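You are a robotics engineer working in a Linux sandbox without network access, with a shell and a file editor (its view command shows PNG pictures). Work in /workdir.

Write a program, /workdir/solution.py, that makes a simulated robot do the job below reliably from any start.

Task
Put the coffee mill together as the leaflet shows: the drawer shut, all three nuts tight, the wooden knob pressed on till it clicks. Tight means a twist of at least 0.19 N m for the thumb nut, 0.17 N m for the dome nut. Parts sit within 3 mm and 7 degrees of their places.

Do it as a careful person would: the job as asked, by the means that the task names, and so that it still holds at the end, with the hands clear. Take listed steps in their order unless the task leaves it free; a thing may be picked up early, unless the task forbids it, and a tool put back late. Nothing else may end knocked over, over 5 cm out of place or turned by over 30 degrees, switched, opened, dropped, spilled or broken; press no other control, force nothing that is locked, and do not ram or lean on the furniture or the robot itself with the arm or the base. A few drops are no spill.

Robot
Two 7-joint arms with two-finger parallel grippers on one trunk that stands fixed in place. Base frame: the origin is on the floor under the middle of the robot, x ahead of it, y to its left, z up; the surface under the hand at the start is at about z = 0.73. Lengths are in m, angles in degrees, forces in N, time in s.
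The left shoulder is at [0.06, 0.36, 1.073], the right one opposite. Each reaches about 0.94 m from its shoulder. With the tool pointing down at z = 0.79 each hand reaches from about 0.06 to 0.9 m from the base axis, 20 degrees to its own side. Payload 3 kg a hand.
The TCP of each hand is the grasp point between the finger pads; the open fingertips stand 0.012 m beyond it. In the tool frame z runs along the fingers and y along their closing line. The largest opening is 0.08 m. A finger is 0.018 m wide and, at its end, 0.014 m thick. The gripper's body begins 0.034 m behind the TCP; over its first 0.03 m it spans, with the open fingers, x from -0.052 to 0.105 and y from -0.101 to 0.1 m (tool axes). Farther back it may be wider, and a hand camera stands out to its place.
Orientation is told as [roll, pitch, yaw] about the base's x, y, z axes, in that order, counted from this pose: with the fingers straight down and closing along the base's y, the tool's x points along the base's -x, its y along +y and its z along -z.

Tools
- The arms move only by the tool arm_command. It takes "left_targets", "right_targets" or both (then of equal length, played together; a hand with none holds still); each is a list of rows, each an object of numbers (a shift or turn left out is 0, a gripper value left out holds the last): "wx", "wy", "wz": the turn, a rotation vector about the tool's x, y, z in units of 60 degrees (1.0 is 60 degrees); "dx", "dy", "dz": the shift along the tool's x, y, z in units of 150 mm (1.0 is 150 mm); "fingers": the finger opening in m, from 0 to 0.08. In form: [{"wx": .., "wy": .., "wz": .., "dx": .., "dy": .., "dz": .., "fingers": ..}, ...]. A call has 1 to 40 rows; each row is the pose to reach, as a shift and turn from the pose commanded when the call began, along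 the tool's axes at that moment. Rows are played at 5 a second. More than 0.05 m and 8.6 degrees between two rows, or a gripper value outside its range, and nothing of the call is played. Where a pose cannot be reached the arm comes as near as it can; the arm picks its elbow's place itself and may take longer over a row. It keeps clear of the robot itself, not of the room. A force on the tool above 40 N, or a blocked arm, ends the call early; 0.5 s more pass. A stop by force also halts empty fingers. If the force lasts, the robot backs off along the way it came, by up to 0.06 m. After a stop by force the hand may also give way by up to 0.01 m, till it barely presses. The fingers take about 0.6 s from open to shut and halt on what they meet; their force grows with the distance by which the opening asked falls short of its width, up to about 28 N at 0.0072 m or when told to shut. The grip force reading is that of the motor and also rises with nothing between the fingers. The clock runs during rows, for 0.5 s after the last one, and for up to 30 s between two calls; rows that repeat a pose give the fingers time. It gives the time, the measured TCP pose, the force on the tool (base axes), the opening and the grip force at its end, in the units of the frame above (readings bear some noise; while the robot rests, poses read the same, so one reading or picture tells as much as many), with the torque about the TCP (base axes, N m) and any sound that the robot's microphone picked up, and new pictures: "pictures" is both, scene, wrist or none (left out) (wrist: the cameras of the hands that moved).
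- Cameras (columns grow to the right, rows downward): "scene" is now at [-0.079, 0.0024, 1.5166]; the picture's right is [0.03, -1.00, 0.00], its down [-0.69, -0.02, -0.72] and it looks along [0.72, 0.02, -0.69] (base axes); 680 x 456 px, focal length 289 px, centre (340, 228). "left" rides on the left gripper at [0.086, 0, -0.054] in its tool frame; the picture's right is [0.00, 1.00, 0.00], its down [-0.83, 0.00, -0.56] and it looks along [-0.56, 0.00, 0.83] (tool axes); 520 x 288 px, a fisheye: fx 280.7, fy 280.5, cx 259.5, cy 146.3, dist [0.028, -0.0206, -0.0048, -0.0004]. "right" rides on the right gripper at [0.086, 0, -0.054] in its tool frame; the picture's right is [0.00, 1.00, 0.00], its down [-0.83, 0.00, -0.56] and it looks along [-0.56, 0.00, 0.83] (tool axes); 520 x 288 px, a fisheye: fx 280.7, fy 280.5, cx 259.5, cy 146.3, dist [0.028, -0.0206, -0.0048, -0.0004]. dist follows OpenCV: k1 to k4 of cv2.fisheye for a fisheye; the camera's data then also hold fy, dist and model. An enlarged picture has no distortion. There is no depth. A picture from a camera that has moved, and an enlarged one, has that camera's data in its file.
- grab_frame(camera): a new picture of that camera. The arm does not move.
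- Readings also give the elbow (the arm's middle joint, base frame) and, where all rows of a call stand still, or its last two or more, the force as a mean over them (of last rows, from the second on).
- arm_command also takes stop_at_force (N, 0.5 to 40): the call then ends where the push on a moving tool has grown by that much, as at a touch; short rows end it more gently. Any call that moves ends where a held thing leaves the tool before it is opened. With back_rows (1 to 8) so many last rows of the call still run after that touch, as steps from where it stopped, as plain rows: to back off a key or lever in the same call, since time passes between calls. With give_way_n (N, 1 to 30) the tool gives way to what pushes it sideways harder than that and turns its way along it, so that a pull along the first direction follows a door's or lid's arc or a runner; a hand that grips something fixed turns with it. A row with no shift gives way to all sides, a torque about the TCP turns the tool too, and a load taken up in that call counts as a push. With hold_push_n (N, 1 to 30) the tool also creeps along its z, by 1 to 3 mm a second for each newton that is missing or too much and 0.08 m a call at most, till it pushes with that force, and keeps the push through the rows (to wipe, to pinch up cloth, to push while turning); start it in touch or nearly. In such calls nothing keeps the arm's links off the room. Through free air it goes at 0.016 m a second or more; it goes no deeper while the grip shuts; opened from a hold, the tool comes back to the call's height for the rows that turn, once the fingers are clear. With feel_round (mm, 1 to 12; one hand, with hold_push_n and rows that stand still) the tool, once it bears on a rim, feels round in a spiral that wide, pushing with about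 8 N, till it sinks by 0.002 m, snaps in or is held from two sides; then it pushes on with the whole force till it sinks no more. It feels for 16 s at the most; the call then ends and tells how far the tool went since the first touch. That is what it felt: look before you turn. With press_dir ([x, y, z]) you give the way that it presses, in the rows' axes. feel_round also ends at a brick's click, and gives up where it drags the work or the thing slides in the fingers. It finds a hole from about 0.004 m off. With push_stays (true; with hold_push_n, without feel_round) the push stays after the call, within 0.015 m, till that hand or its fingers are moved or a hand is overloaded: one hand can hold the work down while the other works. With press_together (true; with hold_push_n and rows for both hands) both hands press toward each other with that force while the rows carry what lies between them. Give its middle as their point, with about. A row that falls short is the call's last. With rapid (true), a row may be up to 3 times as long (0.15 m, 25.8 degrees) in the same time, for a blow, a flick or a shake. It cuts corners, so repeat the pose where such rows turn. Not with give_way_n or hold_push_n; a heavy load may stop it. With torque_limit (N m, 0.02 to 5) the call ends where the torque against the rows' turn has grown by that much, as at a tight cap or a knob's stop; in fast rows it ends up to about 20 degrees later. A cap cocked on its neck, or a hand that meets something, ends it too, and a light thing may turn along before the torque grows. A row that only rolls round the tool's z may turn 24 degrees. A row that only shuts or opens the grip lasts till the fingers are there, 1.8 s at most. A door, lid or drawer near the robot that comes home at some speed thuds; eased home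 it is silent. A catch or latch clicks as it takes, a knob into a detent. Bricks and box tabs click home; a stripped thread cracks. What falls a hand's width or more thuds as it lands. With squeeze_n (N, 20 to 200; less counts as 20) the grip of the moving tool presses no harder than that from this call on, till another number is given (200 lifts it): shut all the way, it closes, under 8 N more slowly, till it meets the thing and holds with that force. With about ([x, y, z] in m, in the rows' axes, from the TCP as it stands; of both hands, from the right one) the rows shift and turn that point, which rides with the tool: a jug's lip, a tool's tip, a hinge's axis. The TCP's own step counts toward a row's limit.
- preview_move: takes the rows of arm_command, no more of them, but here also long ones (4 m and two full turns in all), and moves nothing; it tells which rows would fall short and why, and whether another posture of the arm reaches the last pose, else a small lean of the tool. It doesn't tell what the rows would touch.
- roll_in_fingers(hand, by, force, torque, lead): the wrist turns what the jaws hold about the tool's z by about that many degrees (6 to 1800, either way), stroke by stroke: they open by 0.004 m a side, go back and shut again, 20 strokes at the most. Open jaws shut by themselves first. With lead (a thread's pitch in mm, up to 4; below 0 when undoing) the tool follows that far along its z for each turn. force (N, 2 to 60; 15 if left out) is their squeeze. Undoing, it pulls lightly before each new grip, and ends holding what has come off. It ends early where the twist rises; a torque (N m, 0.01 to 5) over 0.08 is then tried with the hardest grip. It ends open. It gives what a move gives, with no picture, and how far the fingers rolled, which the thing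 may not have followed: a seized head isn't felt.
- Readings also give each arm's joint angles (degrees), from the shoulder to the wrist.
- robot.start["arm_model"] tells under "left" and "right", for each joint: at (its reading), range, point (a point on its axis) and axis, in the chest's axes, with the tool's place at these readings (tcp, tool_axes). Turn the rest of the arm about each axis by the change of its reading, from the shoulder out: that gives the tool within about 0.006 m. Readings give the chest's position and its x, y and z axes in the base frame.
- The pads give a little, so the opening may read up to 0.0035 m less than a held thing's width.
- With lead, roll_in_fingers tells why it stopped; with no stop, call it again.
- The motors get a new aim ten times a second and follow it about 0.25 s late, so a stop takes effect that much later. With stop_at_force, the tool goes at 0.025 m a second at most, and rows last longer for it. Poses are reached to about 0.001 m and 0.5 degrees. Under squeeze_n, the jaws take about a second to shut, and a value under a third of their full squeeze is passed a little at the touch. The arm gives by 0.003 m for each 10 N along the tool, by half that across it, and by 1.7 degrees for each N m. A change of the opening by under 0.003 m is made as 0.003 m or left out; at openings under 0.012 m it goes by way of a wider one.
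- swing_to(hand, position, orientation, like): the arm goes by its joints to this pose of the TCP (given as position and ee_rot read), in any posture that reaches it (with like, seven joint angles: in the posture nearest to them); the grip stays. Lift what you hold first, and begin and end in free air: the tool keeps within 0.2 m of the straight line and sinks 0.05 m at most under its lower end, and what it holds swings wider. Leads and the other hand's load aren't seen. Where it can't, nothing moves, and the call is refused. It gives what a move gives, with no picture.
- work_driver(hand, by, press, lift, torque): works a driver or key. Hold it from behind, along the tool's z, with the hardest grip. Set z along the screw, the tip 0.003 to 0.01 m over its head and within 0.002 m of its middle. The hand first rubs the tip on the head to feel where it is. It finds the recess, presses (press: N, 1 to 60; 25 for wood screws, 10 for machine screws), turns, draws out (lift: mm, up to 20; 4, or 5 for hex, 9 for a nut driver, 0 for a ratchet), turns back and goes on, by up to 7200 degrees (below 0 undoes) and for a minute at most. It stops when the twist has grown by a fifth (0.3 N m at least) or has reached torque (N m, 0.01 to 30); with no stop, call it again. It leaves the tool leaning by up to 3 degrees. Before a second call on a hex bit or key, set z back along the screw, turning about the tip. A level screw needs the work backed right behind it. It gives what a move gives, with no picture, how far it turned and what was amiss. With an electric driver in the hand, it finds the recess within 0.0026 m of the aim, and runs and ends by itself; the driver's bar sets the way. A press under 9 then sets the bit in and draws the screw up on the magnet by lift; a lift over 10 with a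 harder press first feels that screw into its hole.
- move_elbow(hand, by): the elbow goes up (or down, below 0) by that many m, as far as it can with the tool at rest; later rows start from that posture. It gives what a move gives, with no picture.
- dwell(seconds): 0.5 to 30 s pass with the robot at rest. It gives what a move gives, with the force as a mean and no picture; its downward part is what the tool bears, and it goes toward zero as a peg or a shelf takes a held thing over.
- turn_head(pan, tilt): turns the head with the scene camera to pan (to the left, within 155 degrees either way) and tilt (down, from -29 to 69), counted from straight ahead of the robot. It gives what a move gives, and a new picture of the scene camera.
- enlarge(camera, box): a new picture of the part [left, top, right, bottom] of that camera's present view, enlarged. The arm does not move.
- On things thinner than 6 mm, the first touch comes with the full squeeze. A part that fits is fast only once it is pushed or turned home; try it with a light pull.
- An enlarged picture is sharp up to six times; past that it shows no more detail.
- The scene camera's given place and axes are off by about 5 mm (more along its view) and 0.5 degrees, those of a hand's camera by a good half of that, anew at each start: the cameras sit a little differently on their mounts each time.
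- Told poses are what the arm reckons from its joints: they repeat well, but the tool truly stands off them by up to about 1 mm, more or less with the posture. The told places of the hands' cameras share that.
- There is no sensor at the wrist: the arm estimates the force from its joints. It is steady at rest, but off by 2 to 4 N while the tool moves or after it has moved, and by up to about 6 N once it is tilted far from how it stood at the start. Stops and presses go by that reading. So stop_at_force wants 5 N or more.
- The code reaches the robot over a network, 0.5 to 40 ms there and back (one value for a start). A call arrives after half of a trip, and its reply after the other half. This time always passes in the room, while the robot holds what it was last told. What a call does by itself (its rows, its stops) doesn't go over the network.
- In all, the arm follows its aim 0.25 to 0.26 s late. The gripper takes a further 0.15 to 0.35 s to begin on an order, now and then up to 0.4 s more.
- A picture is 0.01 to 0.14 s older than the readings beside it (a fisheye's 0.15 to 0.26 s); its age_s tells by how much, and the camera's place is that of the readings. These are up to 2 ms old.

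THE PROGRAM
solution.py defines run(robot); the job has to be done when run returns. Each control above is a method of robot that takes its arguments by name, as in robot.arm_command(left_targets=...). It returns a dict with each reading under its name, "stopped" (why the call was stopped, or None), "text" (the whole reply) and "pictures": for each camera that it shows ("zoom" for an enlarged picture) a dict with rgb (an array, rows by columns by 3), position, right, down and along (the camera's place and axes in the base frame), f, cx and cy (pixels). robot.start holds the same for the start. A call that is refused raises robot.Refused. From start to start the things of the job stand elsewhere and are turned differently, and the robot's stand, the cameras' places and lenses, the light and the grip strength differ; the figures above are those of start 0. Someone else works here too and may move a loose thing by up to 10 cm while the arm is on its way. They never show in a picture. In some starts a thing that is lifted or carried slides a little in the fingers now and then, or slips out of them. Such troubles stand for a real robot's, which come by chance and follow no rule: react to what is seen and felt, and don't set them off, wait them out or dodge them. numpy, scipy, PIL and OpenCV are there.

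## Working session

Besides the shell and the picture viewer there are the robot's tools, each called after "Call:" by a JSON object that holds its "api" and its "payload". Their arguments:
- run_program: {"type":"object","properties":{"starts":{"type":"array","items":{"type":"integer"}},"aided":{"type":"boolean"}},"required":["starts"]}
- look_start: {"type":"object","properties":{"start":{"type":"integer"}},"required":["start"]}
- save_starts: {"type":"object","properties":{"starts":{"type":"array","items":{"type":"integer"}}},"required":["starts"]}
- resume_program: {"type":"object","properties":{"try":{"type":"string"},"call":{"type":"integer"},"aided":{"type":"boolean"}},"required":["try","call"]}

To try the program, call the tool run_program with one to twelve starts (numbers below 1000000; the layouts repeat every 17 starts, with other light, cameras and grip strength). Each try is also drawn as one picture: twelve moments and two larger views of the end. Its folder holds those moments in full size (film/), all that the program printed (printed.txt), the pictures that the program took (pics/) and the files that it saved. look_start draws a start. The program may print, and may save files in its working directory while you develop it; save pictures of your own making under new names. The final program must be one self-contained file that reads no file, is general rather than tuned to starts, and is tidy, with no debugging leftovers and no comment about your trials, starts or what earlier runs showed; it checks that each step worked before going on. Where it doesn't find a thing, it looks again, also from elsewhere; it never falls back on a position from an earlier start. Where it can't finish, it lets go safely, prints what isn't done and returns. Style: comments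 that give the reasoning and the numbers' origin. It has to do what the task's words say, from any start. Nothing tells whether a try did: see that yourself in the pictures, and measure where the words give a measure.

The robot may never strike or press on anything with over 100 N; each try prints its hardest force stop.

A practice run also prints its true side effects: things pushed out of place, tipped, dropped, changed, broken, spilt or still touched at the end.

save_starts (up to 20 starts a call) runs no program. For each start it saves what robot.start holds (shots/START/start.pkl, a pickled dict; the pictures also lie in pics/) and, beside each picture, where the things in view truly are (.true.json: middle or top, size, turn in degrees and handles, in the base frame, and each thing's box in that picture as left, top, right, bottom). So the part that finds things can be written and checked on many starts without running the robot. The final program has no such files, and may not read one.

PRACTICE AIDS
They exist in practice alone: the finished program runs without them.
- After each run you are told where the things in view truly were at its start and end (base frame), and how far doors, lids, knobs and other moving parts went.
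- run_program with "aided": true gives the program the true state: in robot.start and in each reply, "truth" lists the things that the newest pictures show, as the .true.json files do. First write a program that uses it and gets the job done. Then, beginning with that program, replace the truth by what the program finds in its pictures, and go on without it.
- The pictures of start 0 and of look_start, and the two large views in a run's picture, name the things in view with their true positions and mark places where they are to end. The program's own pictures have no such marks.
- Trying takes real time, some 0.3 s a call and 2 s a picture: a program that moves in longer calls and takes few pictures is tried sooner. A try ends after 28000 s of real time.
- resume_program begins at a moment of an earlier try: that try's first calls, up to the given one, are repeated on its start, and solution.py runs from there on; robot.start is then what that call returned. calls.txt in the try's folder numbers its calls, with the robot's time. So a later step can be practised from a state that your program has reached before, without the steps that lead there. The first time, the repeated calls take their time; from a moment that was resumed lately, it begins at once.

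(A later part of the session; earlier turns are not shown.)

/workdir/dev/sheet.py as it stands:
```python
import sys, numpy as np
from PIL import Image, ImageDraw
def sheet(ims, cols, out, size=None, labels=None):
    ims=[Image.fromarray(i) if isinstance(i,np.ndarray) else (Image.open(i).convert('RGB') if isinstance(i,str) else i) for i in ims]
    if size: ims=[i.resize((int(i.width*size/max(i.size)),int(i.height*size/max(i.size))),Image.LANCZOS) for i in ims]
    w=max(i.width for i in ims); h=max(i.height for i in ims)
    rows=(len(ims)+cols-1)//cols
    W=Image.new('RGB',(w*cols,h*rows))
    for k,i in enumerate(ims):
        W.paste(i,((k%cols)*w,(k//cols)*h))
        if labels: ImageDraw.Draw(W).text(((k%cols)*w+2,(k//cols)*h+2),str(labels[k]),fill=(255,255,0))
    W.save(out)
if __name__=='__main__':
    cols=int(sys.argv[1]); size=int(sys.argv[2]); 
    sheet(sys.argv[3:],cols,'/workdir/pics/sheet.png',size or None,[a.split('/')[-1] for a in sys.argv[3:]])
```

Call:
{"api": "run_program", "payload": {"starts": [0,1,2,4,5,6,7,8,9,10,11,13], "aided": true}}

```text
start 0: the simulator could not run this start; take another

start 1: the program ran to its end; ended at 1228 s after 728 calls; force stops 0; side effects: none; picture: runs/044_start1/film.png
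truly, at the start (base frame, m): mill case middle [0.773, -0.035, 0.78], turned -112.0 degrees; mill drawer middle [0.639, 0.166, 0.753], turned -93.0 degrees; ring burr middle [0.591, -0.078, 0.742], turned -87.0 degrees; cone burr middle [0.586, -0.162, 0.787], turned -127.0 degrees; copper hopper middle [0.811, 0.218, 0.753], turned -69.0 degrees; brass bush middle [0.701, -0.209, 0.736], turned -74.0 degrees; setting ring middle [0.701, -0.263, 0.734], turned -90.0 degrees; steel collar middle [0.743, -0.332, 0.735], turned -84.0 degrees; crank middle [0.777, -0.215, 0.743], turned -65.0 degrees; thumb nut middle [0.62, 0.338, 0.741], turned -102.0 degrees; thumb nut middle [0.636, 0.284, 0.741], turned -59.0 degrees; dome nut middle [0.912, -0.351, 0.741], turned -126.0 degrees; wooden knob middle [0.878, -0.272, 0.75], turned -129.0 degrees
truly, at the end (base frame, m): mill case middle [0.648, 0.079, 0.78], turned -95.0 degrees; mill drawer middle [0.627, 0.08, 0.763], turned -95.0 degrees; ring burr middle [0.648, 0.079, 0.811], turned -105.0 degrees; cone burr middle [0.648, 0.079, 0.85], turned -98.0 degrees; copper hopper middle [0.648, 0.08, 0.838], turned 130.0 degrees; brass bush middle [0.648, 0.079, 0.864], turned -95.0 degrees; setting ring middle [0.648, 0.078, 0.874], turned -77.0 degrees; steel collar middle [0.648, 0.078, 0.883], turned -66.0 degrees; crank middle [0.641, 0.033, 0.896], turned -98.0 degrees; thumb nut middle [0.602, 0.133, 0.831], turned -92.0 degrees; thumb nut middle [0.693, 0.025, 0.831], turned 122.0 degrees; dome nut middle [0.912, -0.351, 0.741], turned -126.0 degrees; wooden knob middle [0.878, -0.272, 0.75], turned -129.0 degrees; black lead middle [0.656, 0.534, 0.732]; black plug middle [0.778, 0.486, 0.736], turned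 -90.0 degrees
                                                                                                                                                                                                                                                                                                                                                                                                                                                                                                                                                                                                                                                                                                                                                                                                                                                                                                                                                                                                                                                                                                                                                                                                                                                                                                                                                                                                                                                                                                                                                                                                                                                                                                                                                                                                                                                                                                                                                                                                                                                                                                                                            
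SUMMARY False #0:0 #1:104 #2:166 #3:217 #4:268 #5:312 #6:357 #7:419 #8:652 #9:945 #10:1000 #11:1047 #12:1099 #13:1163 [a hand did not get where it was sent] [a hand did not get where it was sent] [a hand did not get where it was sent] [a hand did not get where it was sent] [a hand did not get where it was sent] [a hand did not get where it was sent] [a hand did not get where it was sent] Trouble('a hand did not get where it was sent')

start 2: the program ran to its end; ended at 1643 s after 907 calls; force stops 0; side effects: none; picture: runs/044_start2/film.png
truly, at the start (base frame, m): mill case middle [0.823, -0.011, 0.78], turned -86.0 degrees; mill drawer middle [0.637, 0.117, 0.753], turned -79.0 degrees; ring burr middle [0.576, -0.057, 0.742], turned -88.0 degrees; cone burr middle [0.649, -0.253, 0.787], turned -98.0 degrees; copper hopper middle [0.818, 0.242, 0.753], turned -80.0 degrees; brass bush middle [0.69, -0.189, 0.736], turned -71.0 degrees; setting ring middle [0.704, -0.278, 0.734], turned -89.0 degrees; steel collar middle [0.598, -0.255, 0.735], turned -53.0 degrees; crank middle [0.777, -0.171, 0.743], turned -74.0 degrees; thumb nut middle [0.6, 0.258, 0.741], turned -124.0 degrees; thumb nut middle [0.704, 0.345, 0.741], turned -55.0 degrees; dome nut middle [0.753, -0.319, 0.741], turned -81.0 degrees; wooden knob middle [0.804, -0.276, 0.75], turned -77.0 degrees
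truly, at the end (base frame, m): mill case middle [0.654, 0.105, 0.78], turned -95.0 degrees; mill drawer middle [0.633, 0.107, 0.763], turned -95.0 degrees; ring burr middle [0.654, 0.105, 0.811], turned -88.0 degrees; cone burr middle [0.654, 0.105, 0.85], turned -100.0 degrees; copper hopper middle [0.654, 0.106, 0.838], turned 130.0 degrees; brass bush middle [0.654, 0.105, 0.864], turned -70.0 degrees; setting ring middle [0.654, 0.105, 0.874], turned -66.0 degrees; steel collar middle [0.654, 0.104, 0.883], turned -38.0 degrees; crank middle [0.65, 0.059, 0.901], turned -94.0 degrees; thumb nut middle [0.699, 0.051, 0.831], turned 90.0 degrees; thumb nut middle [0.608, 0.159, 0.831], turned -47.0 degrees; dome nut middle [0.654, 0.104, 0.908], turned 177.0 degrees; wooden knob middle [0.647, 0.012, 0.916], turned -15.0 degrees; black lead middle [0.656, 0.534, 0.732]; black plug middle [0.778, 0.486, 0.736], turned -90.0 degrees
                                                                                                                                                                                                                                                                                                                                                                                                                                                                                                                                                                                                                                                                                                                                                                                                                                                                                                                                                                                                                                                                                                                                                                                                                                                                                                                                                                                                                                                                                                         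                                                                                                                                                                                                                                                                                                                                                                                                                                                                                                                                                                                                                                                                                                                                                                                                                                                                                                       
SUMMARY True #0:0 #1:109 #2:176 #3:228 #4:280 #5:324 #6:369 #7:439 [the thumb nut was not where it should be] #8:773 #9:1060 #10:1111 #11:1160 #12:1213 #13:1275 #14:1541 #15:1622

start 4: the program ran to its end; ended at 1544 s after 811 calls; force stops 0; side effects: none; picture: runs/044_start4/film.png
truly, at the start (base frame, m): mill case middle [0.766, 0.008, 0.78], turned -91.0 degrees; mill drawer middle [0.655, 0.194, 0.753], turned -76.0 degrees; ring burr middle [0.608, -0.154, 0.742], turned -98.0 degrees; cone burr middle [0.579, -0.23, 0.787], turned -82.0 degrees; copper hopper middle [0.841, 0.193, 0.753], turned -93.0 degrees; brass bush middle [0.727, -0.205, 0.736], turned -94.0 degrees; setting ring middle [0.649, -0.245, 0.734], turned -61.0 degrees; steel collar middle [0.654, -0.304, 0.735], turned -111.0 degrees; crank middle [0.801, -0.217, 0.743], turned -100.0 degrees;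 thumb nut middle [0.621, 0.303, 0.741], turned -60.0 degrees; thumb nut middle [0.772, 0.319, 0.741], turned -68.0 degrees; dome nut middle [0.819, -0.354, 0.741], turned -96.0 degrees; wooden knob middle [0.741, -0.132, 0.75], turned -121.0 degrees
truly, at the end (base frame, m): mill case middle [0.652, 0.032, 0.78], turned -93.0 degrees; mill drawer middle [0.631, 0.033, 0.763], turned -93.0 degrees; ring burr middle [0.652, 0.033, 0.811], turned -106.0 degrees; cone burr middle [0.652, 0.031, 0.85], turned -98.0 degrees; copper hopper middle [0.652, 0.032, 0.838], turned 132.0 degrees; brass bush middle [0.652, 0.031, 0.864], turned -93.0 degrees; setting ring middle [0.652, 0.031, 0.874], turned -89.0 degrees; steel collar middle [0.652, 0.03, 0.883], turned -104.0 degrees; crank middle [0.65, -0.015, 0.9], turned -92.0 degrees; thumb nut middle [0.699, -0.02, 0.831], turned 121.0 degrees; thumb nut middle [0.605, 0.085, 0.831], turned -84.0 degrees; dome nut middle [0.652, 0.03, 0.908], turned 149.0 degrees; wooden knob middle [0.648, -0.062, 0.914], turned -22.0 degrees; black lead middle [0.656, 0.534, 0.732]; black plug middle [0.778, 0.486, 0.736], turned -90.0 degrees
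                                                                                                                                                                                                                                                                                                                                                                                                                                                                                                                                                                                                                                                                                                                                                                                                                                                                                                                                                                                                                                                                                                                                                                                                                                                                                                                                                                                                                                                                                                                                                                                                                                                                                                                                                                                                                                                                                                                                                                                                                                                                                                                                                                                                                                                                                                                                                                                                                                                             
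SUMMARY True #0:0 #1:104 #2:167 #3:219 #4:275 #5:313 #6:364 #7:439 #8:720 #9:940 #10:991 #11:1042 #12:1090 #13:1149 #14:1450 #15:1521

start 5: the simulator could not run this start; take another

start 6: the simulator could not run this start; take another

start 7: the program ran to its end; ended at 1753 s after 967 calls; force stops 0; side effects: none; picture: runs/044_start7/film.png
truly, at the start (base frame, m): mill case middle [0.764, -0.041, 0.78], turned -94.0 degrees; mill drawer middle [0.637, 0.182, 0.753], turned -74.0 degrees; ring burr middle [0.59, -0.17, 0.742], turned -77.0 degrees; cone burr middle [0.634, -0.272, 0.787], turned -57.0 degrees; copper hopper middle [0.81, 0.231, 0.753], turned -76.0 degrees; brass bush middle [0.817, -0.179, 0.736], turned -76.0 degrees; setting ring middle [0.705, -0.242, 0.734], turned -95.0 degrees; steel collar middle [0.658, -0.217, 0.735], turned -87.0 degrees; crank middle [0.768, -0.272, 0.743], turned -77.0 degrees; thumb nut middle [0.585, 0.298, 0.741], turned -74.0 degrees; thumb nut middle [0.632, 0.296, 0.741], turned -103.0 degrees; dome nut middle [0.852, -0.327, 0.741], turned -55.0 degrees; wooden knob middle [0.879, -0.27, 0.75], turned -99.0 degrees
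truly, at the end (base frame, m): mill case middle [0.656, 0.031, 0.78], turned -96.0 degrees; mill drawer middle [0.635, 0.032, 0.763], turned -96.0 degrees; ring burr middle [0.655, 0.031, 0.811], turned -42.0 degrees; cone burr middle [0.655, 0.03, 0.85], turned -100.0 degrees; copper hopper middle [0.655, 0.031, 0.838], turned 129.0 degrees; brass bush middle [0.655, 0.03, 0.864], turned -96.0 degrees; setting ring middle [0.655, 0.03, 0.874], turned -89.0 degrees; steel collar middle [0.655, 0.029, 0.883], turned -87.0 degrees; crank middle [0.652, -0.016, 0.901], turned -94.0 degrees; thumb nut middle [0.7, -0.024, 0.831], turned 102.0 degrees; thumb nut middle [0.611, 0.086, 0.831], turned -107.0 degrees; dome nut middle [0.655, 0.029, 0.908], turned -172.0 degrees; wooden knob middle [0.648, -0.063, 0.915], turned -38.0 degrees; black lead middle [0.656, 0.534, 0.732]; black plug middle [0.778, 0.486, 0.736], turned -90.0 degrees
                                                                                                                                                                                                                                                                                                                                                                                                                                                                                                                                                                                                                                                                                                                                                                                                                                                                                                                                                                                                                                                                                                                                                                                                                                                                                                                                                                                                                                                                                                       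                                                                                                                                                                                                                                                                                                                                                                                                                                                                                                                                                                                                                                                                                                                                                                                                                                                                                                       
SUMMARY True #0:0 #1:105 #2:170 #3:222 #4:276 #5:318 #6:366 #7:434 #8:743 #9:977 #10:1068 #11:1120 [the steel collar was not where it should be] #12:1218 #13:1278 #14:1608 #15:1714

start 8: the program ran to its end; ended at 583 s after 426 calls; force stops 0; side effects: none; picture: runs/044_start8/film.png
truly, at the start (base frame, m): mill case middle [0.773, -0.038, 0.78], turned -119.0 degrees; mill drawer middle [0.645, 0.192, 0.753], turned -73.0 degrees; ring burr middle [0.577, -0.094, 0.742], turned -96.0 degrees; cone burr middle [0.601, -0.308, 0.787], turned -106.0 degrees; copper hopper middle [0.823, 0.252, 0.753], turned -86.0 degrees; brass bush middle [0.754, -0.226, 0.736], turned -117.0 degrees; setting ring middle [0.661, -0.27, 0.734], turned -102.0 degrees; steel collar middle [0.681, -0.343, 0.735], turned -64.0 degrees; crank middle [0.809, -0.252, 0.743], turned -79.0 degrees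; thumb nut middle [0.657, 0.346, 0.741], turned -114.0 degrees; thumb nut middle [0.735, 0.322, 0.741], turned -107.0 degrees; dome nut middle [0.853, -0.345, 0.741], turned -69.0 degrees; wooden knob middle [0.899, -0.19, 0.75], turned -116.0 degrees
truly, at the end (base frame, m): mill case middle [0.773, -0.038, 0.78], turned -119.0 degrees; mill drawer middle [0.645, 0.192, 0.753], turned -73.0 degrees; ring burr middle [0.577, -0.094, 0.742], turned -96.0 degrees; cone burr middle [0.601, -0.308, 0.787], turned -106.0 degrees; copper hopper middle [0.823, 0.252, 0.753], turned -86.0 degrees; brass bush middle [0.754, -0.226, 0.736], turned -117.0 degrees; setting ring middle [0.661, -0.27, 0.734], turned -102.0 degrees; steel collar middle [0.681, -0.343, 0.735], turned -64.0 degrees; crank middle [0.809, -0.252, 0.743], turned -79.0 degrees; thumb nut middle [0.657, 0.346, 0.741], turned -114.0 degrees; thumb nut middle [0.735, 0.322, 0.741], turned -107.0 degrees; dome nut middle [0.853, -0.345, 0.741], turned -69.0 degrees; wooden knob middle [0.899, -0.19, 0.75], turned -116.0 degrees; black plug middle [0.778, 0.486, 0.736], turned -90.0 degrees; black lead middle [0.656, 0.534, 0.732]; leaflet middle [1.056, -0.012, 0.863], turned -89.0 degrees
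                                                                                                                                                                                                                                                                                                                                                                                                                                                                                                                                                                                                                                                                                                                                                                                                                                                                                                                                                                                                                                                                                                                                                                                                                                                                                                                                                                                                                                                                                                                                                                                                                                                                                                                                                                                                                                                                                                                                                                                                                                                                                                                                                                                                                                        
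SUMMARY False #0:0 [the drawer was not where it should be] [the drawer was not where it should be] [the drawer was not where it should be] [the drawer was not where it should be] [the drawer was not where it should be] [the drawer was not where it should be] [the drawer was not where it should be] Astray('the drawer was not where it should be')

start 9: the program ran to its end; ended at 1814 s after 1046 calls; force stops 0; side effects: none; picture: runs/044_start9/film.png
truly, at the start (base frame, m): mill case middle [0.755, -0.054, 0.78], turned -75.0 degrees; mill drawer middle [0.651, 0.183, 0.753], turned -85.0 degrees; ring burr middle [0.607, -0.204, 0.742], turned -91.0 degrees; cone burr middle [0.621, -0.291, 0.787], turned -94.0 degrees; copper hopper middle [0.823, 0.173, 0.753], turned -63.0 degrees; brass bush middle [0.631, -0.11, 0.736], turned -114.0 degrees; setting ring middle [0.702, -0.181, 0.734], turned -77.0 degrees; steel collar middle [0.744, -0.297, 0.735], turned -81.0 degrees; crank middle [0.803, -0.242, 0.743], turned -82.0 degrees; thumb nut middle [0.646, 0.352, 0.741], turned -87.0 degrees; thumb nut middle [0.762, 0.302, 0.741], turned -100.0 degrees; dome nut middle [0.762, -0.342, 0.741], turned -71.0 degrees; wooden knob middle [0.873, -0.184, 0.75], turned -56.0 degrees
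truly, at the end (base frame, m): mill case middle [0.655, 0.03, 0.78], turned -96.0 degrees; mill drawer middle [0.634, 0.033, 0.763], turned -96.0 degrees; ring burr middle [0.655, 0.03, 0.811], turned -112.0 degrees; cone burr middle [0.656, 0.03, 0.85], turned -101.0 degrees; copper hopper middle [0.656, 0.031, 0.838], turned -51.0 degrees; brass bush middle [0.656, 0.03, 0.864], turned -153.0 degrees; setting ring middle [0.656, 0.029, 0.875], turned -77.0 degrees; steel collar middle [0.656, 0.029, 0.884], turned -11.0 degrees; crank middle [0.653, -0.016, 0.901], turned -95.0 degrees; thumb nut middle [0.611, 0.085, 0.831], turned -84.0 degrees; thumb nut middle [0.7, -0.025, 0.831], turned 72.0 degrees; dome nut middle [0.656, 0.028, 0.908], turned 147.0 degrees; wooden knob middle [0.649, -0.063, 0.915], turned -1.0 degrees; black lead middle [0.656, 0.534, 0.732]; black plug middle [0.778, 0.486, 0.736], turned -90.0 degrees
                                                                                                                                                                                                                                                                                                                                                                                                                                                                                                                                                                                                                                                                                                                                                                                                                                                                                                                                                                                                                                                                                                                                                                                                                                                                                                                                                                                                                                                                                                          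                                                                                                                                                                                                                                                                                                                                                                                                                                                                                                                                                                                                                                                                         
SUMMARY True #0:0 #1:105 #2:175 #3:226 #4:278 #5:320 #6:371 [the hopper was not where it should be] [the hopper was not where it should be] #7:558 #8:847 #9:1100 <caught brass bush> <caught brass bush> <caught brass bush> <caught brass bush> <caught brass bush> [the brass bush was not where it should be] #10:1221 #11:1273 #12:1324 #13:1381 #14:1684 <slid wooden knob> <caught wooden knob> #15:1792

start 10: the program did not end by itself; ended at 15 s after 20 calls; force stops 0; side effects: none; picture: runs/044_start10/film.png
truly, at the start (base frame, m): mill case middle [0.783, -0.021, 0.78], turned -60.0 degrees; mill drawer middle [0.634, 0.161, 0.753], turned -87.0 degrees; ring burr middle [0.585, -0.147, 0.742], turned -80.0 degrees; cone burr middle [0.629, -0.306, 0.787], turned -62.0 degrees; copper hopper middle [0.846, 0.23, 0.753], turned -78.0 degrees; brass bush middle [0.697, -0.199, 0.736], turned -72.0 degrees; setting ring middle [0.609, -0.238, 0.734], turned -121.0 degrees; steel collar middle [0.692, -0.379, 0.735], turned -81.0 degrees; crank middle [0.811, -0.232, 0.743], turned -85.0 degrees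; thumb nut middle [0.747, 0.304, 0.741], turned -107.0 degrees; thumb nut middle [0.753, 0.229, 0.741], turned -121.0 degrees; dome nut middle [0.765, -0.326, 0.741], turned -87.0 degrees; wooden knob middle [0.758, -0.248, 0.75], turned -76.0 degrees
truly, at the end (base frame, m): mill case middle [0.783, -0.021, 0.78], turned -60.0 degrees; mill drawer middle [0.634, 0.161, 0.753], turned -87.0 degrees; ring burr middle [0.585, -0.147, 0.742], turned -80.0 degrees; cone burr middle [0.629, -0.306, 0.787], turned -62.0 degrees; copper hopper middle [0.846, 0.23, 0.753], turned -78.0 degrees; brass bush middle [0.697, -0.199, 0.736], turned -72.0 degrees; setting ring middle [0.609, -0.238, 0.734], turned -121.0 degrees; steel collar middle [0.692, -0.379, 0.735], turned -81.0 degrees; crank middle [0.811, -0.232, 0.743], turned -85.0 degrees; thumb nut middle [0.747, 0.304, 0.741], turned -107.0 degrees; thumb nut middle [0.753, 0.229, 0.741], turned -121.0 degrees; dome nut middle [0.765, -0.326, 0.741], turned -87.0 degrees; wooden knob middle [0.758, -0.248, 0.75], turned -76.0 degrees; black plug middle [0.778, 0.486, 0.736], turned -90.0 degrees; leaflet middle [1.004, -0.119, 0.863], turned -90.0 degrees; black lead middle [0.656, 0.534, 0.732]
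#0 finding the parts

start 11: the program ran to its end; ended at 566 s after 424 calls; force stops 0; side effects: none; picture: runs/044_start11/film.png
truly, at the start (base frame, m): mill case middle [0.769, -0.039, 0.78], turned -80.0 degrees; mill drawer middle [0.652, 0.134, 0.753], turned -98.0 degrees; ring burr middle [0.586, -0.2, 0.742], turned -98.0 degrees; cone burr middle [0.586, -0.268, 0.787], turned -117.0 degrees; copper hopper middle [0.82, 0.176, 0.753], turned -84.0 degrees; brass bush middle [0.671, -0.171, 0.736], turned -54.0 degrees; setting ring middle [0.587, -0.126, 0.734], turned -89.0 degrees; steel collar middle [0.736, -0.339, 0.735], turned -74.0 degrees; crank middle [0.785, -0.2, 0.743], turned -75.0 degrees; thumb nut middle [0.622, 0.34, 0.741], turned -118.0 degrees; thumb nut middle [0.726, 0.244, 0.741], turned -109.0 degrees; dome nut middle [0.858, -0.316, 0.741], turned -63.0 degrees; wooden knob middle [0.849, -0.263, 0.75], turned -61.0 degrees; black plug middle [0.778, 0.486, 0.736], turned -90.0 degrees; black lead middle [0.656, 0.534, 0.732]
truly, at the end (base frame, m): mill case middle [0.769, -0.039, 0.78], turned -80.0 degrees; mill drawer middle [0.652, 0.134, 0.753], turned -98.0 degrees; ring burr middle [0.586, -0.2, 0.742], turned -98.0 degrees; cone burr middle [0.586, -0.268, 0.787], turned -117.0 degrees; copper hopper middle [0.82, 0.176, 0.753], turned -84.0 degrees; brass bush middle [0.671, -0.171, 0.736], turned -54.0 degrees; setting ring middle [0.587, -0.126, 0.734], turned -89.0 degrees; steel collar middle [0.736, -0.339, 0.735], turned -74.0 degrees; crank middle [0.785, -0.2, 0.743], turned -75.0 degrees; thumb nut middle [0.622, 0.34, 0.741], turned -118.0 degrees; thumb nut middle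 [0.726, 0.244, 0.741], turned -109.0 degrees; dome nut middle [0.858, -0.316, 0.741], turned -63.0 degrees; wooden knob middle [0.849, -0.263, 0.75], turned -61.0 degrees; leaflet middle [1.053, -0.004, 0.863], turned -76.0 degrees; black plug middle [0.778, 0.486, 0.736], turned -90.0 degrees
                                                                                                                                                                                                                                                                                                                                                                                                                                                                                                                                                                                                                                                                                                                                                                                                                                                                                                                                                                                                                                                                                                                                                                                                                                                                                                                                                                                                                                                                                                                                                                                                                                                                                                                                                                                                                                                                                                                                                                                                                                                                                                                                                                                        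                                                
SUMMARY False #0:0 [the drawer was not where it should be] [the drawer was not where it should be] [the drawer was not where it should be] [the drawer was not where it should be] [the drawer was not where it should be] [the drawer was not where it should be] [the drawer was not where it should be] Astray('the drawer was not where it should be')

start 13: the program ran to its end; ended at 572 s after 423 calls; force stops 0; side effects: none; picture: runs/044_start13/film.png
truly, at the start (base frame, m): mill case middle [0.743, -0.024, 0.78], turned -76.0 degrees; mill drawer middle [0.672, 0.19, 0.753], turned -82.0 degrees; ring burr middle [0.587, -0.15, 0.742], turned -115.0 degrees; cone burr middle [0.621, -0.281, 0.787], turned -82.0 degrees; copper hopper middle [0.868, 0.214, 0.753], turned -68.0 degrees; brass bush middle [0.712, -0.143, 0.736], turned -88.0 degrees; setting ring middle [0.678, -0.215, 0.734], turned -99.0 degrees; steel collar middle [0.731, -0.311, 0.735], turned -107.0 degrees; crank middle [0.765, -0.22, 0.743], turned -82.0 degrees; thumb nut middle [0.756, 0.329, 0.741], turned -104.0 degrees; thumb nut middle [0.618, 0.31, 0.741], turned -109.0 degrees; dome nut middle [0.691, -0.384, 0.741], turned -103.0 degrees; wooden knob middle [0.875, -0.109, 0.75], turned -56.0 degrees
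truly, at the end (base frame, m): mill case middle [0.743, -0.024, 0.78], turned -76.0 degrees; mill drawer middle [0.672, 0.19, 0.753], turned -82.0 degrees; ring burr middle [0.587, -0.15, 0.742], turned -115.0 degrees; cone burr middle [0.621, -0.281, 0.787], turned -82.0 degrees; copper hopper middle [0.868, 0.214, 0.753], turned -68.0 degrees; brass bush middle [0.712, -0.143, 0.736], turned -88.0 degrees; setting ring middle [0.678, -0.215, 0.734], turned -99.0 degrees; steel collar middle [0.731, -0.311, 0.735], turned -107.0 degrees; crank middle [0.765, -0.22, 0.743], turned -82.0 degrees; thumb nut middle [0.756, 0.329, 0.741], turned -104.0 degrees; thumb nut middle [0.618, 0.31, 0.741], turned -109.0 degrees; dome nut middle [0.691, -0.384, 0.741], turned -103.0 degrees; wooden knob middle [0.875, -0.109, 0.75], turned -56.0 degrees; black plug middle [0.778, 0.486, 0.736], turned -90.0 degrees; black lead middle [0.656, 0.534, 0.732]
                                                                                                                                                                                                                                                                                                                                                                                                                                                                                                                                                                                                                                                                                                                                                                                                                                                                                                                                                                                                                                                                                                                                                                                                                                                                                                                                                                                                                                                                                              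                                                                                                                                                                                                                                                                                                                                                                                                                                                                                                                                                                                                                                                                                                                                          
SUMMARY False #0:0 [the drawer was not where it should be] [the drawer was not where it should be] [the drawer was not where it should be] [the drawer was not where it should be] [the drawer was not where it should be] [the drawer was not where it should be] [the drawer was not where it should be] Astray('the drawer was not where it should be')
```

```bash
cd /workdir; for d in runs/044_*; do echo $d $(stat -c '%y' $d/printed.txt | cut -c12-19) $(tail -1 $d/calls.txt); done; for s in 8 11 13 10; do echo == $s; cut -c1-230 runs/044_start$s/printed.txt | grep -v '^ *$' | head -14; done; tail -5 runs/044_start10/calls.txt
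```

```text
runs/044_start0 07:28:26
runs/044_start1 08:05:14 728 1227.8 s enlarge
runs/044_start10 07:28:26 20 15.2 s enlarge
runs/044_start11 07:48:18 424 565.6 s enlarge
runs/044_start13 07:48:09 423 571.8 s enlarge
runs/044_start2 08:19:54 907 1643.1 s enlarge
runs/044_start4 08:16:54 811 1544.4 s enlarge
runs/044_start5 07:28:26
runs/044_start6 07:28:26
runs/044_start7 08:19:53 967 1753.0 s enlarge
runs/044_start8 07:48:18 426 583.2 s enlarge
runs/044_start9 08:23:10 1046 1814.0 s enlarge
== 8
#0 finding the parts
  survey t16 []
  elbow left [0.31, 0.36, 1.28] -> [0.31, 0.34, 1.29] 1.1s
  elbow left [0.26, 0.4, 1.33] -> [0.25, 0.37, 1.34] 1.0s
  fit[5] drawer (600.75,178.13,730.00 r[0.0, 0.0, 17.87]) d[0.54, 1.68, 0.0] sup[0.34, 0.64, 0.7, 0.58, 0.3] mount (0.73,-1.11,2.69 r[0.2, 0.15, -0.16])
Trying again: the drawer was not where it should be.
  RECOVER t77 call 36
   T mill drawer [0.645, 0.192, 0.753] yaw 17.0 tilt 0 [0.73, 0.776]
  survey t93 ['thumb nut 4 tilt 0']
  survey t119 ['thumb nut 4 tilt 0']
  elbow left [0.32, 0.39, 1.27] -> [0.31, 0.34, 1.29] 1.2s
  elbow left [0.26, 0.39, 1.33] -> [0.25, 0.37, 1.34] 1.1s
  fit[13] drawer (600.98,178.27,730.00 r[0.01, 0.0, 17.78]) d[0.92, 1.89, 0.0] sup[0.35, 0.64, 0.71, 0.57, 0.34] mount (0.52,-2.10,2.90 r[-0.16, 0.17, -0.13])
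Trying again: the drawer was not where it should be.
== 11
#0 finding the parts
  survey t15 ['hopper 5 tilt 0', 'thumb nut 6 tilt 0']
  elbow left [0.33, 0.35, 1.26] -> [0.3, 0.27, 1.28] 1.4s
  fit[5] drawer (604.00,137.85,730.00 r[0.0, 0.01, -7.78]) d[-0.14, 0.51, 0.0] sup[0.37, 0.47, 0.38, 0.52, 0.62] mount (-0.68,-1.57,1.31 r[-0.15, -0.17, -0.33])
Trying again: the drawer was not where it should be.
  RECOVER t74 call 36
   T mill drawer [0.652, 0.134, 0.753] yaw -8.0 tilt 0 [0.73, 0.776]
  survey t90 ['case 7 tilt 0', 'hopper 6 tilt 0', 'thumb nut 5 tilt 0']
  survey t115 ['hopper 4 tilt 0', 'thumb nut 7 tilt 0']
  elbow left [0.32, 0.33, 1.27] -> [0.31, 0.31, 1.27] 1.0s
  elbow left [0.27, 0.37, 1.32] -> [0.27, 0.35, 1.33] 1.0s
  fit[13] drawer (604.01,137.77,730.00 r[0.0, 0.01, -7.79]) d[-0.05, 0.32, 0.0] sup[0.46, 0.5, 0.39, 0.5, 0.41] mount (0.12,-1.84,1.21 r[-0.27, -0.15, -0.4])
Trying again: the drawer was not where it should be.
  RECOVER t146 call 91
== 13
#0 finding the parts
  survey t15 ['hopper 4 tilt 0']
  elbow left [0.32, 0.36, 1.26] -> [0.32, 0.34, 1.27] 1.0s
  elbow left [0.28, 0.4, 1.31] -> [0.27, 0.37, 1.32] 1.0s
  fit[5] drawer (627.06,182.88,730.00 r[0.01, -0.01, 8.85]) d[0.36, 1.84, 0.0] sup[0.73, 0.59, 0.65, 0.61, 0.29] mount (0.17,-0.31,1.79 r[0.22, 0.21, -0.1])
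Trying again: the drawer was not where it should be.
  RECOVER t75 call 36
   T mill drawer [0.672, 0.19, 0.753] yaw 8.0 tilt 0 [0.73, 0.776]
  survey t91 ['hopper 4 tilt 0']
  survey t116 ['hopper 4 tilt 0']
  elbow left [0.33, 0.38, 1.26] -> [0.31, 0.32, 1.27] 1.3s
  elbow left [0.27, 0.37, 1.32] -> [0.26, 0.34, 1.33] 1.2s
  fit[13] drawer (626.85,183.11,730.00 r[0.0, -0.01, 8.81]) d[0.46, 2.28, 0.0] sup[0.34, 0.7, 0.64, 0.7, 0.27] mount (0.53,-0.34,1.76 r[0.26, 0.11, -0.1])
Trying again: the drawer was not where it should be.
== 10
#0 finding the parts
16 15.1 s arm_command
17 15.1 s enlarge
18 15.2 s enlarge
19 15.2 s enlarge
20 15.2 s enlargetail: cannot open 'runs/044_start0/calls.txt' for reading: No such file or directory
tail: cannot open 'runs/044_start5/calls.txt' for reading: No such file or directory
tail: cannot open 'runs/044_start6/calls.txt' for reading: No such file or directory
```

```bash
cd /workdir; cat /sys/fs/cgroup/memory.events /sys/fs/cgroup/memory.max /sys/fs/cgroup/memory.peak 2>&1; free -m; dmesg 2>/dev/null | tail -5; ps aux --sort=-rss | head -5 | cut -c1-200; df -h /workdir | tail -1; du -sh runs; ls runs/044_start0 runs/044_start10; ls runs/044_start8 | head -30; cat dev/s3.py dev/s1.py
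```

```text
cat: /sys/fs/cgroup/memory.events: No such file or directory
cat: /sys/fs/cgroup/memory.max: No such file or directory
cat: /sys/fs/cgroup/memory.peak: No such file or directory
               total        used        free      shared  buff/cache   available
Mem:            3984         290        3781          13          74        3694
Swap:              0           0           0
USER       PID %CPU %MEM    VSZ   RSS TTY      STAT START   TIME COMMAND
root         1  0.3  0.3  66140 14108 ?        S<Ll Dec29   3:17 /process_api --firecracker-init --addr 0.0.0.0:2024 --max-ws-buffer-size 32768 --block-local-connections --log-vsock-port 5002 --contro
agent    17423  0.0  0.1   7112  4240 ?        R    09:17   0:00 ps aux --sort=-rss
agent      434  0.0  0.0   6072  3604 ?        Ss   Dec29   0:01 bash /dev/fd/3
/dev/vda        252G  4.8G   77G   6% /
3.4G	runs
runs/044_start0:
pics
printed.txt
solution.py

runs/044_start10:
calls.txt
film
film.png
pics
printed.txt
solution.py
calls.txt
film
film.png
pics
printed.txt
solution.py
v001_plan.jpg
v002_plan.jpg
v003_plan.jpg
v004_plan.jpg
v005_drawer.jpg
v006_recover.jpg
v007_plan.jpg
v008_plan.jpg
v009_plan.jpg
v010_plan.jpg
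v011_plan.jpg
v012_plan.jpg
v013_drawer.jpg
v014_recover.jpg
v015_plan.jpg
v016_plan.jpg
v017_plan.jpg
v018_plan.jpg
v019_plan.jpg
v020_plan.jpg
v021_drawer.jpg
v022_recover.jpg
v023_plan.jpg
v024_plan.jpg
__name__='x'; exec(open('/workdir/dev/s1.py').read()); VERB[0]=0
for s in map(int,sys.argv[1:]):
    res,T=load(s); t0=time.process_time()
    plans=[Plan(res[tag,side],*np.array(((.53,-.03),(.97,.43)) if side=='left' else ((.53,-.43),(.97,.03)))) for tag in 'AB' for side in ('right','left')]
    B=Bench(); B.identify(plans); t1=time.process_time(); row=[]
    for p in B.parts:
        if not p.pose: row.append(p.name+' MISSING'); continue
        tr=min((true_pose(t) for t in T if t['name']==TRUE.get(p.name,p.name)),key=lambda P:flat(P.p-p.pose.p))
        e=flat(tr.p-p.pose.p)*1000; dy=0 if p.shape.round else wrap(tr.yaw-p.pose.yaw,180 if p.shape is HOPPER else 360)
        for pl in plans: pl.screen(B.things(p))
        m=[round(pl.rate(p,p.pose,5)[0],2) for pl in plans if pl.shows(p.shape,p.pose)]
        if e>7 or abs(dy)>2 or max(m+[0])<.62: row.append(f'{p.name} e{e:.0f} y{dy:.0f} {np.array(m).tolist()}')
    print(s,f'{t1-t0:.0f}s',row,flush=True)
import resource; print('MB',resource.getrusage(0).ru_maxrss//1024)
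exec(open('/workdir/dev/off.py').read())
def load(s):
    f=glob.glob(f'/workdir/runs/02[56]_start{s}/survey.pkl')[0]
    out,T=pickle.load(open(f,'rb')); res={}
    for tag,side,pose,eye,gap,vs in out:
        hp=upk(pose)
        res[tag,side]=[View(dict(rgb=r,f=f,cx=c[0],cy=c[1]),upk(cam),[(gripper_shape(gap),hp)]) for r,cam,f,c in vs]
    return res,[t for t in T if t['name'] in SHAPES]
def mosaic(views,low,high,step=0.5*MM):
    eye=views[0].camera.p; f=(eye[2]-TABLE)/step
    camera=Pose(eye,np.array([[0,-1,0],[-1,0,0],[0,0,-1.]]).T)
    size=np.round((np.array(high)-low)[::-1]/step).astype(int)
    centre=(np.array(high)-eye[:2])[::-1]/step
    rgb=np.zeros((size[1],size[0],3),np.float32); w=np.zeros((size[1],size[0],1),np.float32)
    K=lambda f,c:np.array([[f,0,c[0]-.5],[0,f,c[1]-.5],[0,0,1]])
    for v in views:
        H=K(f,centre)@camera.R.T@v.camera.R@np.linalg.inv(K(v.f,v.centre))
        h_,w_=v.rgb.shape[:2]
        a=np.minimum(*np.meshgrid(np.minimum(np.arange(w_),np.arange(w_)[::-1]),np.minimum(np.arange(h_),np.arange(h_)[::-1]))).astype(np.float32)**2
        a=cv2.warpPerspective(a,H,tuple(size))[...,None]
        rgb+=a*cv2.warpPerspective(v.rgb,H,tuple(size),borderMode=cv2.BORDER_REPLICATE); w+=a
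    return View(dict(rgb=(rgb/np.maximum(w,1e-6)).astype(np.uint8),f=f,cx=centre[0],cy=centre[1]),camera,views[0].screens)
if __name__=='__main__':
    res,T=load(int(sys.argv[1])); rows=[]
    for tag in 'AB':
        ims=[mosaic(res[tag,side],lo,hi).rgb for side,lo,hi in (('left',(.5,-.06),(1.0,.46)),('right',(.5,-.46),(1.0,.06)))]
        rows.append(np.hstack(ims))
    im=np.vstack(rows); cv2.imwrite('pics/a.png',cv2.resize(im,None,fx=.7,fy=.7,interpolation=cv2.INTER_AREA)[...,::-1])
```

```bash
cd /workdir; grep -h -m1 'fit.*drawer.*mount' runs/044_start{1,2,4,7,9}/printed.txt runs/040*/printed.txt runs/033*/printed.txt | cut -c1-220; grep -h -m1 'fit.*ring.*mount' runs/044_start{1,2,4,7,9}/printed.txt runs/040*/printed.txt| cut -c1-220;  grep -h 'fit.*case.*mount' runs/044_start{1,2,4,7,9}/printed.txt runs/040*/printed.txt| cut -c1-220; python3 dev/sheet.py 3 500 runs/044_start8/v005_drawer.jpg runs/044_start11/v005_drawer.jpg runs/044_start13/v005_drawer.jpg
```

```text
  fit[5] drawer (594.77,167.42,730.00 r[0.02, -0.01, -3.13]) d[0.55, -0.1, 0.0] sup[0.89, 0.86, 0.88, 0.81, 0.92] mount (-0.04,-0.09,0.52 r[-0.07, -0.02, 0.15])
  fit[5] drawer (594.47,108.41,730.00 r[0.0, -0.01, 10.85]) d[0.05, 0.03, 0.0] sup[0.92, 0.89, 0.87, 0.85, 0.95] mount (-0.10,1.01,-0.60 r[0.27, 0.02, 0.03])
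  fit[5] drawer (611.96,183.28,730.00 r[0.01, -0.01, 14.0]) d[2.18, 1.33, 0.0] sup[0.93, 0.86, 0.86, 0.77, 0.88] mount (1.55,-0.88,4.48 r[0.22, -0.03, -0.06])
  fit[5] drawer (594.48,170.54,730.00 r[-0.0, -0.03, 15.51]) d[1.63, -0.46, 0.0] sup[0.87, 0.85, 0.74, 0.77, 0.96] mount (-0.13,-0.87,4.14 r[-0.16, -0.15, -0.06])
  fit[5] drawer (606.91,179.24,730.00 r[-0.0, -0.02, 4.87]) d[1.73, 0.69, 0.0] sup[0.84, 0.87, 0.88, 0.84, 0.95] mount (1.48,-1.49,4.87 r[-0.06, -0.32, -0.19])
  fit[5] drawer (592.59,134.22,730.00 r[0.0, 0.0, 12.75]) d[-0.03, -0.32, 0.0] sup[0.93, 0.92, 0.74, 0.89, 0.89] mount (0.44,-0.20,-0.04 r[-0.1, -0.16, -0.05])
  fit[5] drawer (627.09,174.10,730.00 r[0.02, -0.03, 3.71]) d[0.48, 1.05, 0.0] sup[0.89, 0.94, 0.91, 0.77, 0.94] mount (0.52,-1.26,2.79 r[0.02, -0.17, 0.04])
  fit[5] drawer (588.59,189.32,730.00 r[0.01, -0.02, 6.44]) d[-0.31, -0.65, 0.0] sup[0.92, 0.89, 0.88, 0.89, 0.84] mount (0.76,1.41,-2.14 r[0.09, -0.3, -0.12])
  fit[5] drawer (594.65,167.29,730.00 r[0.04, -0.02, -3.05]) d[0.02, -0.08, 0.0] sup[0.88, 0.86, 0.82, 0.78, 0.95] mount (0.21,-0.20,0.48 r[-0.1, 0.0, 0.06])
  fit[5] drawer (592.61,134.16,730.00 r[-0.0, 0.01, 12.77]) d[-0.17, 0.16, 0.0] sup[0.92, 0.93, 0.75, 0.87, 0.84] mount (0.23,-0.07,0.12 r[-0.09, -0.1, 0.01])
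  fit[5] drawer (594.41,108.46,730.00 r[0.0, -0.01, 10.83]) d[-0.25, -0.18, 0.0] sup[0.92, 0.89, 0.82, 0.8, 0.92] mount (-0.15,0.83,-0.56 r[0.23, 0.02, 0.05])
  fit[5] drawer (627.03,174.07,730.00 r[0.02, -0.01, 3.84]) d[0.67, 1.3, 0.0] sup[0.88, 0.92, 0.82, 0.85, 0.96] mount (1.14,-1.74,2.99 r[-0.13, -0.23, -0.08])
  fit[5] drawer (612.07,183.23,730.00 r[0.0, -0.01, 14.1]) d[2.12, 1.33, 0.0] sup[0.92, 0.87, 0.78, 0.76, 0.87] mount (1.16,-1.31,4.29 r[0.18, -0.05, -0.17])
  fit[6] ring (589.80,-77.63,730.00 r[-0.01, -0.03, 0.01]) d[0.03, -0.5, 0.0] sup[0.94, 0.95, 0.94, 0.94, 0.81] mount (0.14,0.45,-1.58 r[-0.01, -0.1, 0.15])
  fit[6] ring (575.70,-56.04,730.00 r[0.01, -0.03, 0.0]) d[-0.14, -0.02, 0.0] sup[0.92, 0.95, 0.91, 0.9, 0.82] mount (0.41,0.53,1.92 r[0.36, -0.15, -0.05])
  fit[6] ring (608.10,-154.65,730.00 r[-0.03, 0.0, 0.0]) d[0.15, 0.45, 0.0] sup[0.99, 0.91, 0.85, 0.97, 0.76] mount (-0.54,-1.91,5.14 r[-0.16, 0.25, -0.18])
  fit[6] ring (589.88,-169.92,730.00 r[-0.05, -0.02, -0.0]) d[0.34, 0.15, 0.0] sup[0.94, 0.99, 0.93, 0.97, 0.81] mount (0.11,-0.17,3.02 r[0.06, 0.05, -0.08])
  fit[6] ring (606.41,-203.64,730.00 r[0.03, -0.01, 0.0]) d[0.17, 0.49, 0.0] sup[0.94, 0.9, 0.74, 0.98, 0.63] mount (0.27,-0.71,4.78 r[0.05, 0.01, -0.22])
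  fit[6] ring (584.54,-112.50,730.00 r[0.02, -0.02, 0.0]) d[0.37, -0.54, 0.0] sup[0.9, 0.87, 0.91, 0.94, 0.69] mount (0.12,-0.58,-0.65 r[-0.31, -0.21, -0.52])
  fit[6] ring (633.85,-186.43,730.00 r[-0.01, -0.01, -0.0]) d[-0.13, -0.06, 0.0] sup[0.96, 0.97, 0.88, 0.97, 0.64] mount (-1.18,-0.67,0.95 r[-0.12, 0.31, 0.15])
  fit[25] case (651.84,78.99,729.21 r[0.02, -0.01, -0.27]) d[-0.02, -0.3, 0.0] sup[0.95, 0.92, 0.85, 0.96, 0.97] mount (-0.39,0.13,-0.46 r[-0.08, 0.02, -0.09])
  fit[26] case (651.62,80.19,729.21 r[0.02, 0.01, -0.39]) d[0.03, 0.26, 0.0] sup[0.83, 0.93, 0.8, 0.92, 0.94] mount (-0.07,0.72,0.08 r[0.16, -0.07, 0.01])
  fit[25] case (652.96,98.74,729.28 r[0.01, 0.01, -0.22]) d[0.11, -0.22, 0.0] sup[0.87, 0.94, 0.86, 0.92, 0.94] mount (-0.28,0.37,-0.58 r[-0.05, -0.02, -0.13])
  fit[26] case (651.81,99.65,729.28 r[0.0, -0.02, -0.27]) d[-0.32, -0.04, 0.0] sup[0.72, 0.89, 0.86, 0.92, 0.93] mount (-0.25,-0.48,0.10 r[-0.19, 0.08, 0.08])
  fit[25] case (651.74,30.04,729.25 r[0.02, -0.01, -0.29]) d[0.34, -0.13, 0.0] sup[0.93, 0.97, 0.87, 0.92, 0.94] mount (-0.21,-0.10,-0.42 r[-0.17, 0.0, -0.16])
  fit[26] case (651.61,29.76,729.25 r[-0.01, 0.0, -0.01]) d[-0.14, 0.14, 0.0] sup[0.86, 0.96, 0.79, 0.93, 0.97] mount (0.33,0.44,0.06 r[0.12, -0.09, -0.02])
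  fit[25] case (651.32,29.90,729.48 r[0.01, -0.01, -0.21]) d[-0.32, -0.19, 0.0] sup[0.8, 0.95, 0.8, 0.94, 0.96] mount (-0.73,0.50,-0.55 r[-0.12, 0.14, -0.33])
  fit[26] case (651.31,30.04,729.48 r[0.01, -0.01, -0.36]) d[0.0, -0.01, 0.0] sup[0.93, 0.93, 0.87, 0.9, 0.94] mount (0.07,0.08,0.25 r[0.03, -0.07, 0.1])
  fit[25] case (652.00,29.31,729.62 r[0.03, 0.0, 0.02]) d[0.22, -0.24, 0.0] sup[0.74, 0.9, 0.74, 0.91, 0.93] mount (0.25,0.33,-0.70 r[-0.1, -0.07, -0.2])
  fit[26] case (651.92,29.46,729.62 r[-0.0, -0.0, -0.15]) d[-0.43, -0.3, 0.0] sup[0.6, 0.92, 0.81, 0.92, 0.92] mount (-0.18,0.40,-0.15 r[-0.01, 0.06, 0.0])
  fit[25] case (651.17,50.99,729.16 r[0.0, -0.01, -0.2]) d[-0.08, -0.47, 0.0] sup[0.9, 0.96, 0.86, 0.94, 0.94] mount (-0.05,-0.20,-0.38 r[-0.2, 0.04, -0.14])
  fit[26] case (651.20,51.09,729.16 r[-0.0, -0.01, -0.16]) d[-0.11, 0.15, 0.0] sup[0.81, 0.85, 0.85, 0.89, 0.89] mount (-0.05,0.33,-0.01 r[0.1, 0.0, 0.13])
  fit[25] case (651.85,30.70,729.50 r[0.02, -0.03, -0.29]) d[0.06, -0.18, 0.0] sup[0.85, 0.97, 0.83, 0.93, 0.96] mount (0.12,-0.31,-0.70 r[-0.25, 0.01, -0.1])
  fit[26] case (652.13,31.07,729.50 r[0.02, -0.01, -0.06]) d[-0.28, 0.12, 0.0] sup[0.66, 0.97, 0.88, 0.92, 0.95] mount (0.24,0.59,0.02 r[0.12, -0.07, 0.0])
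```

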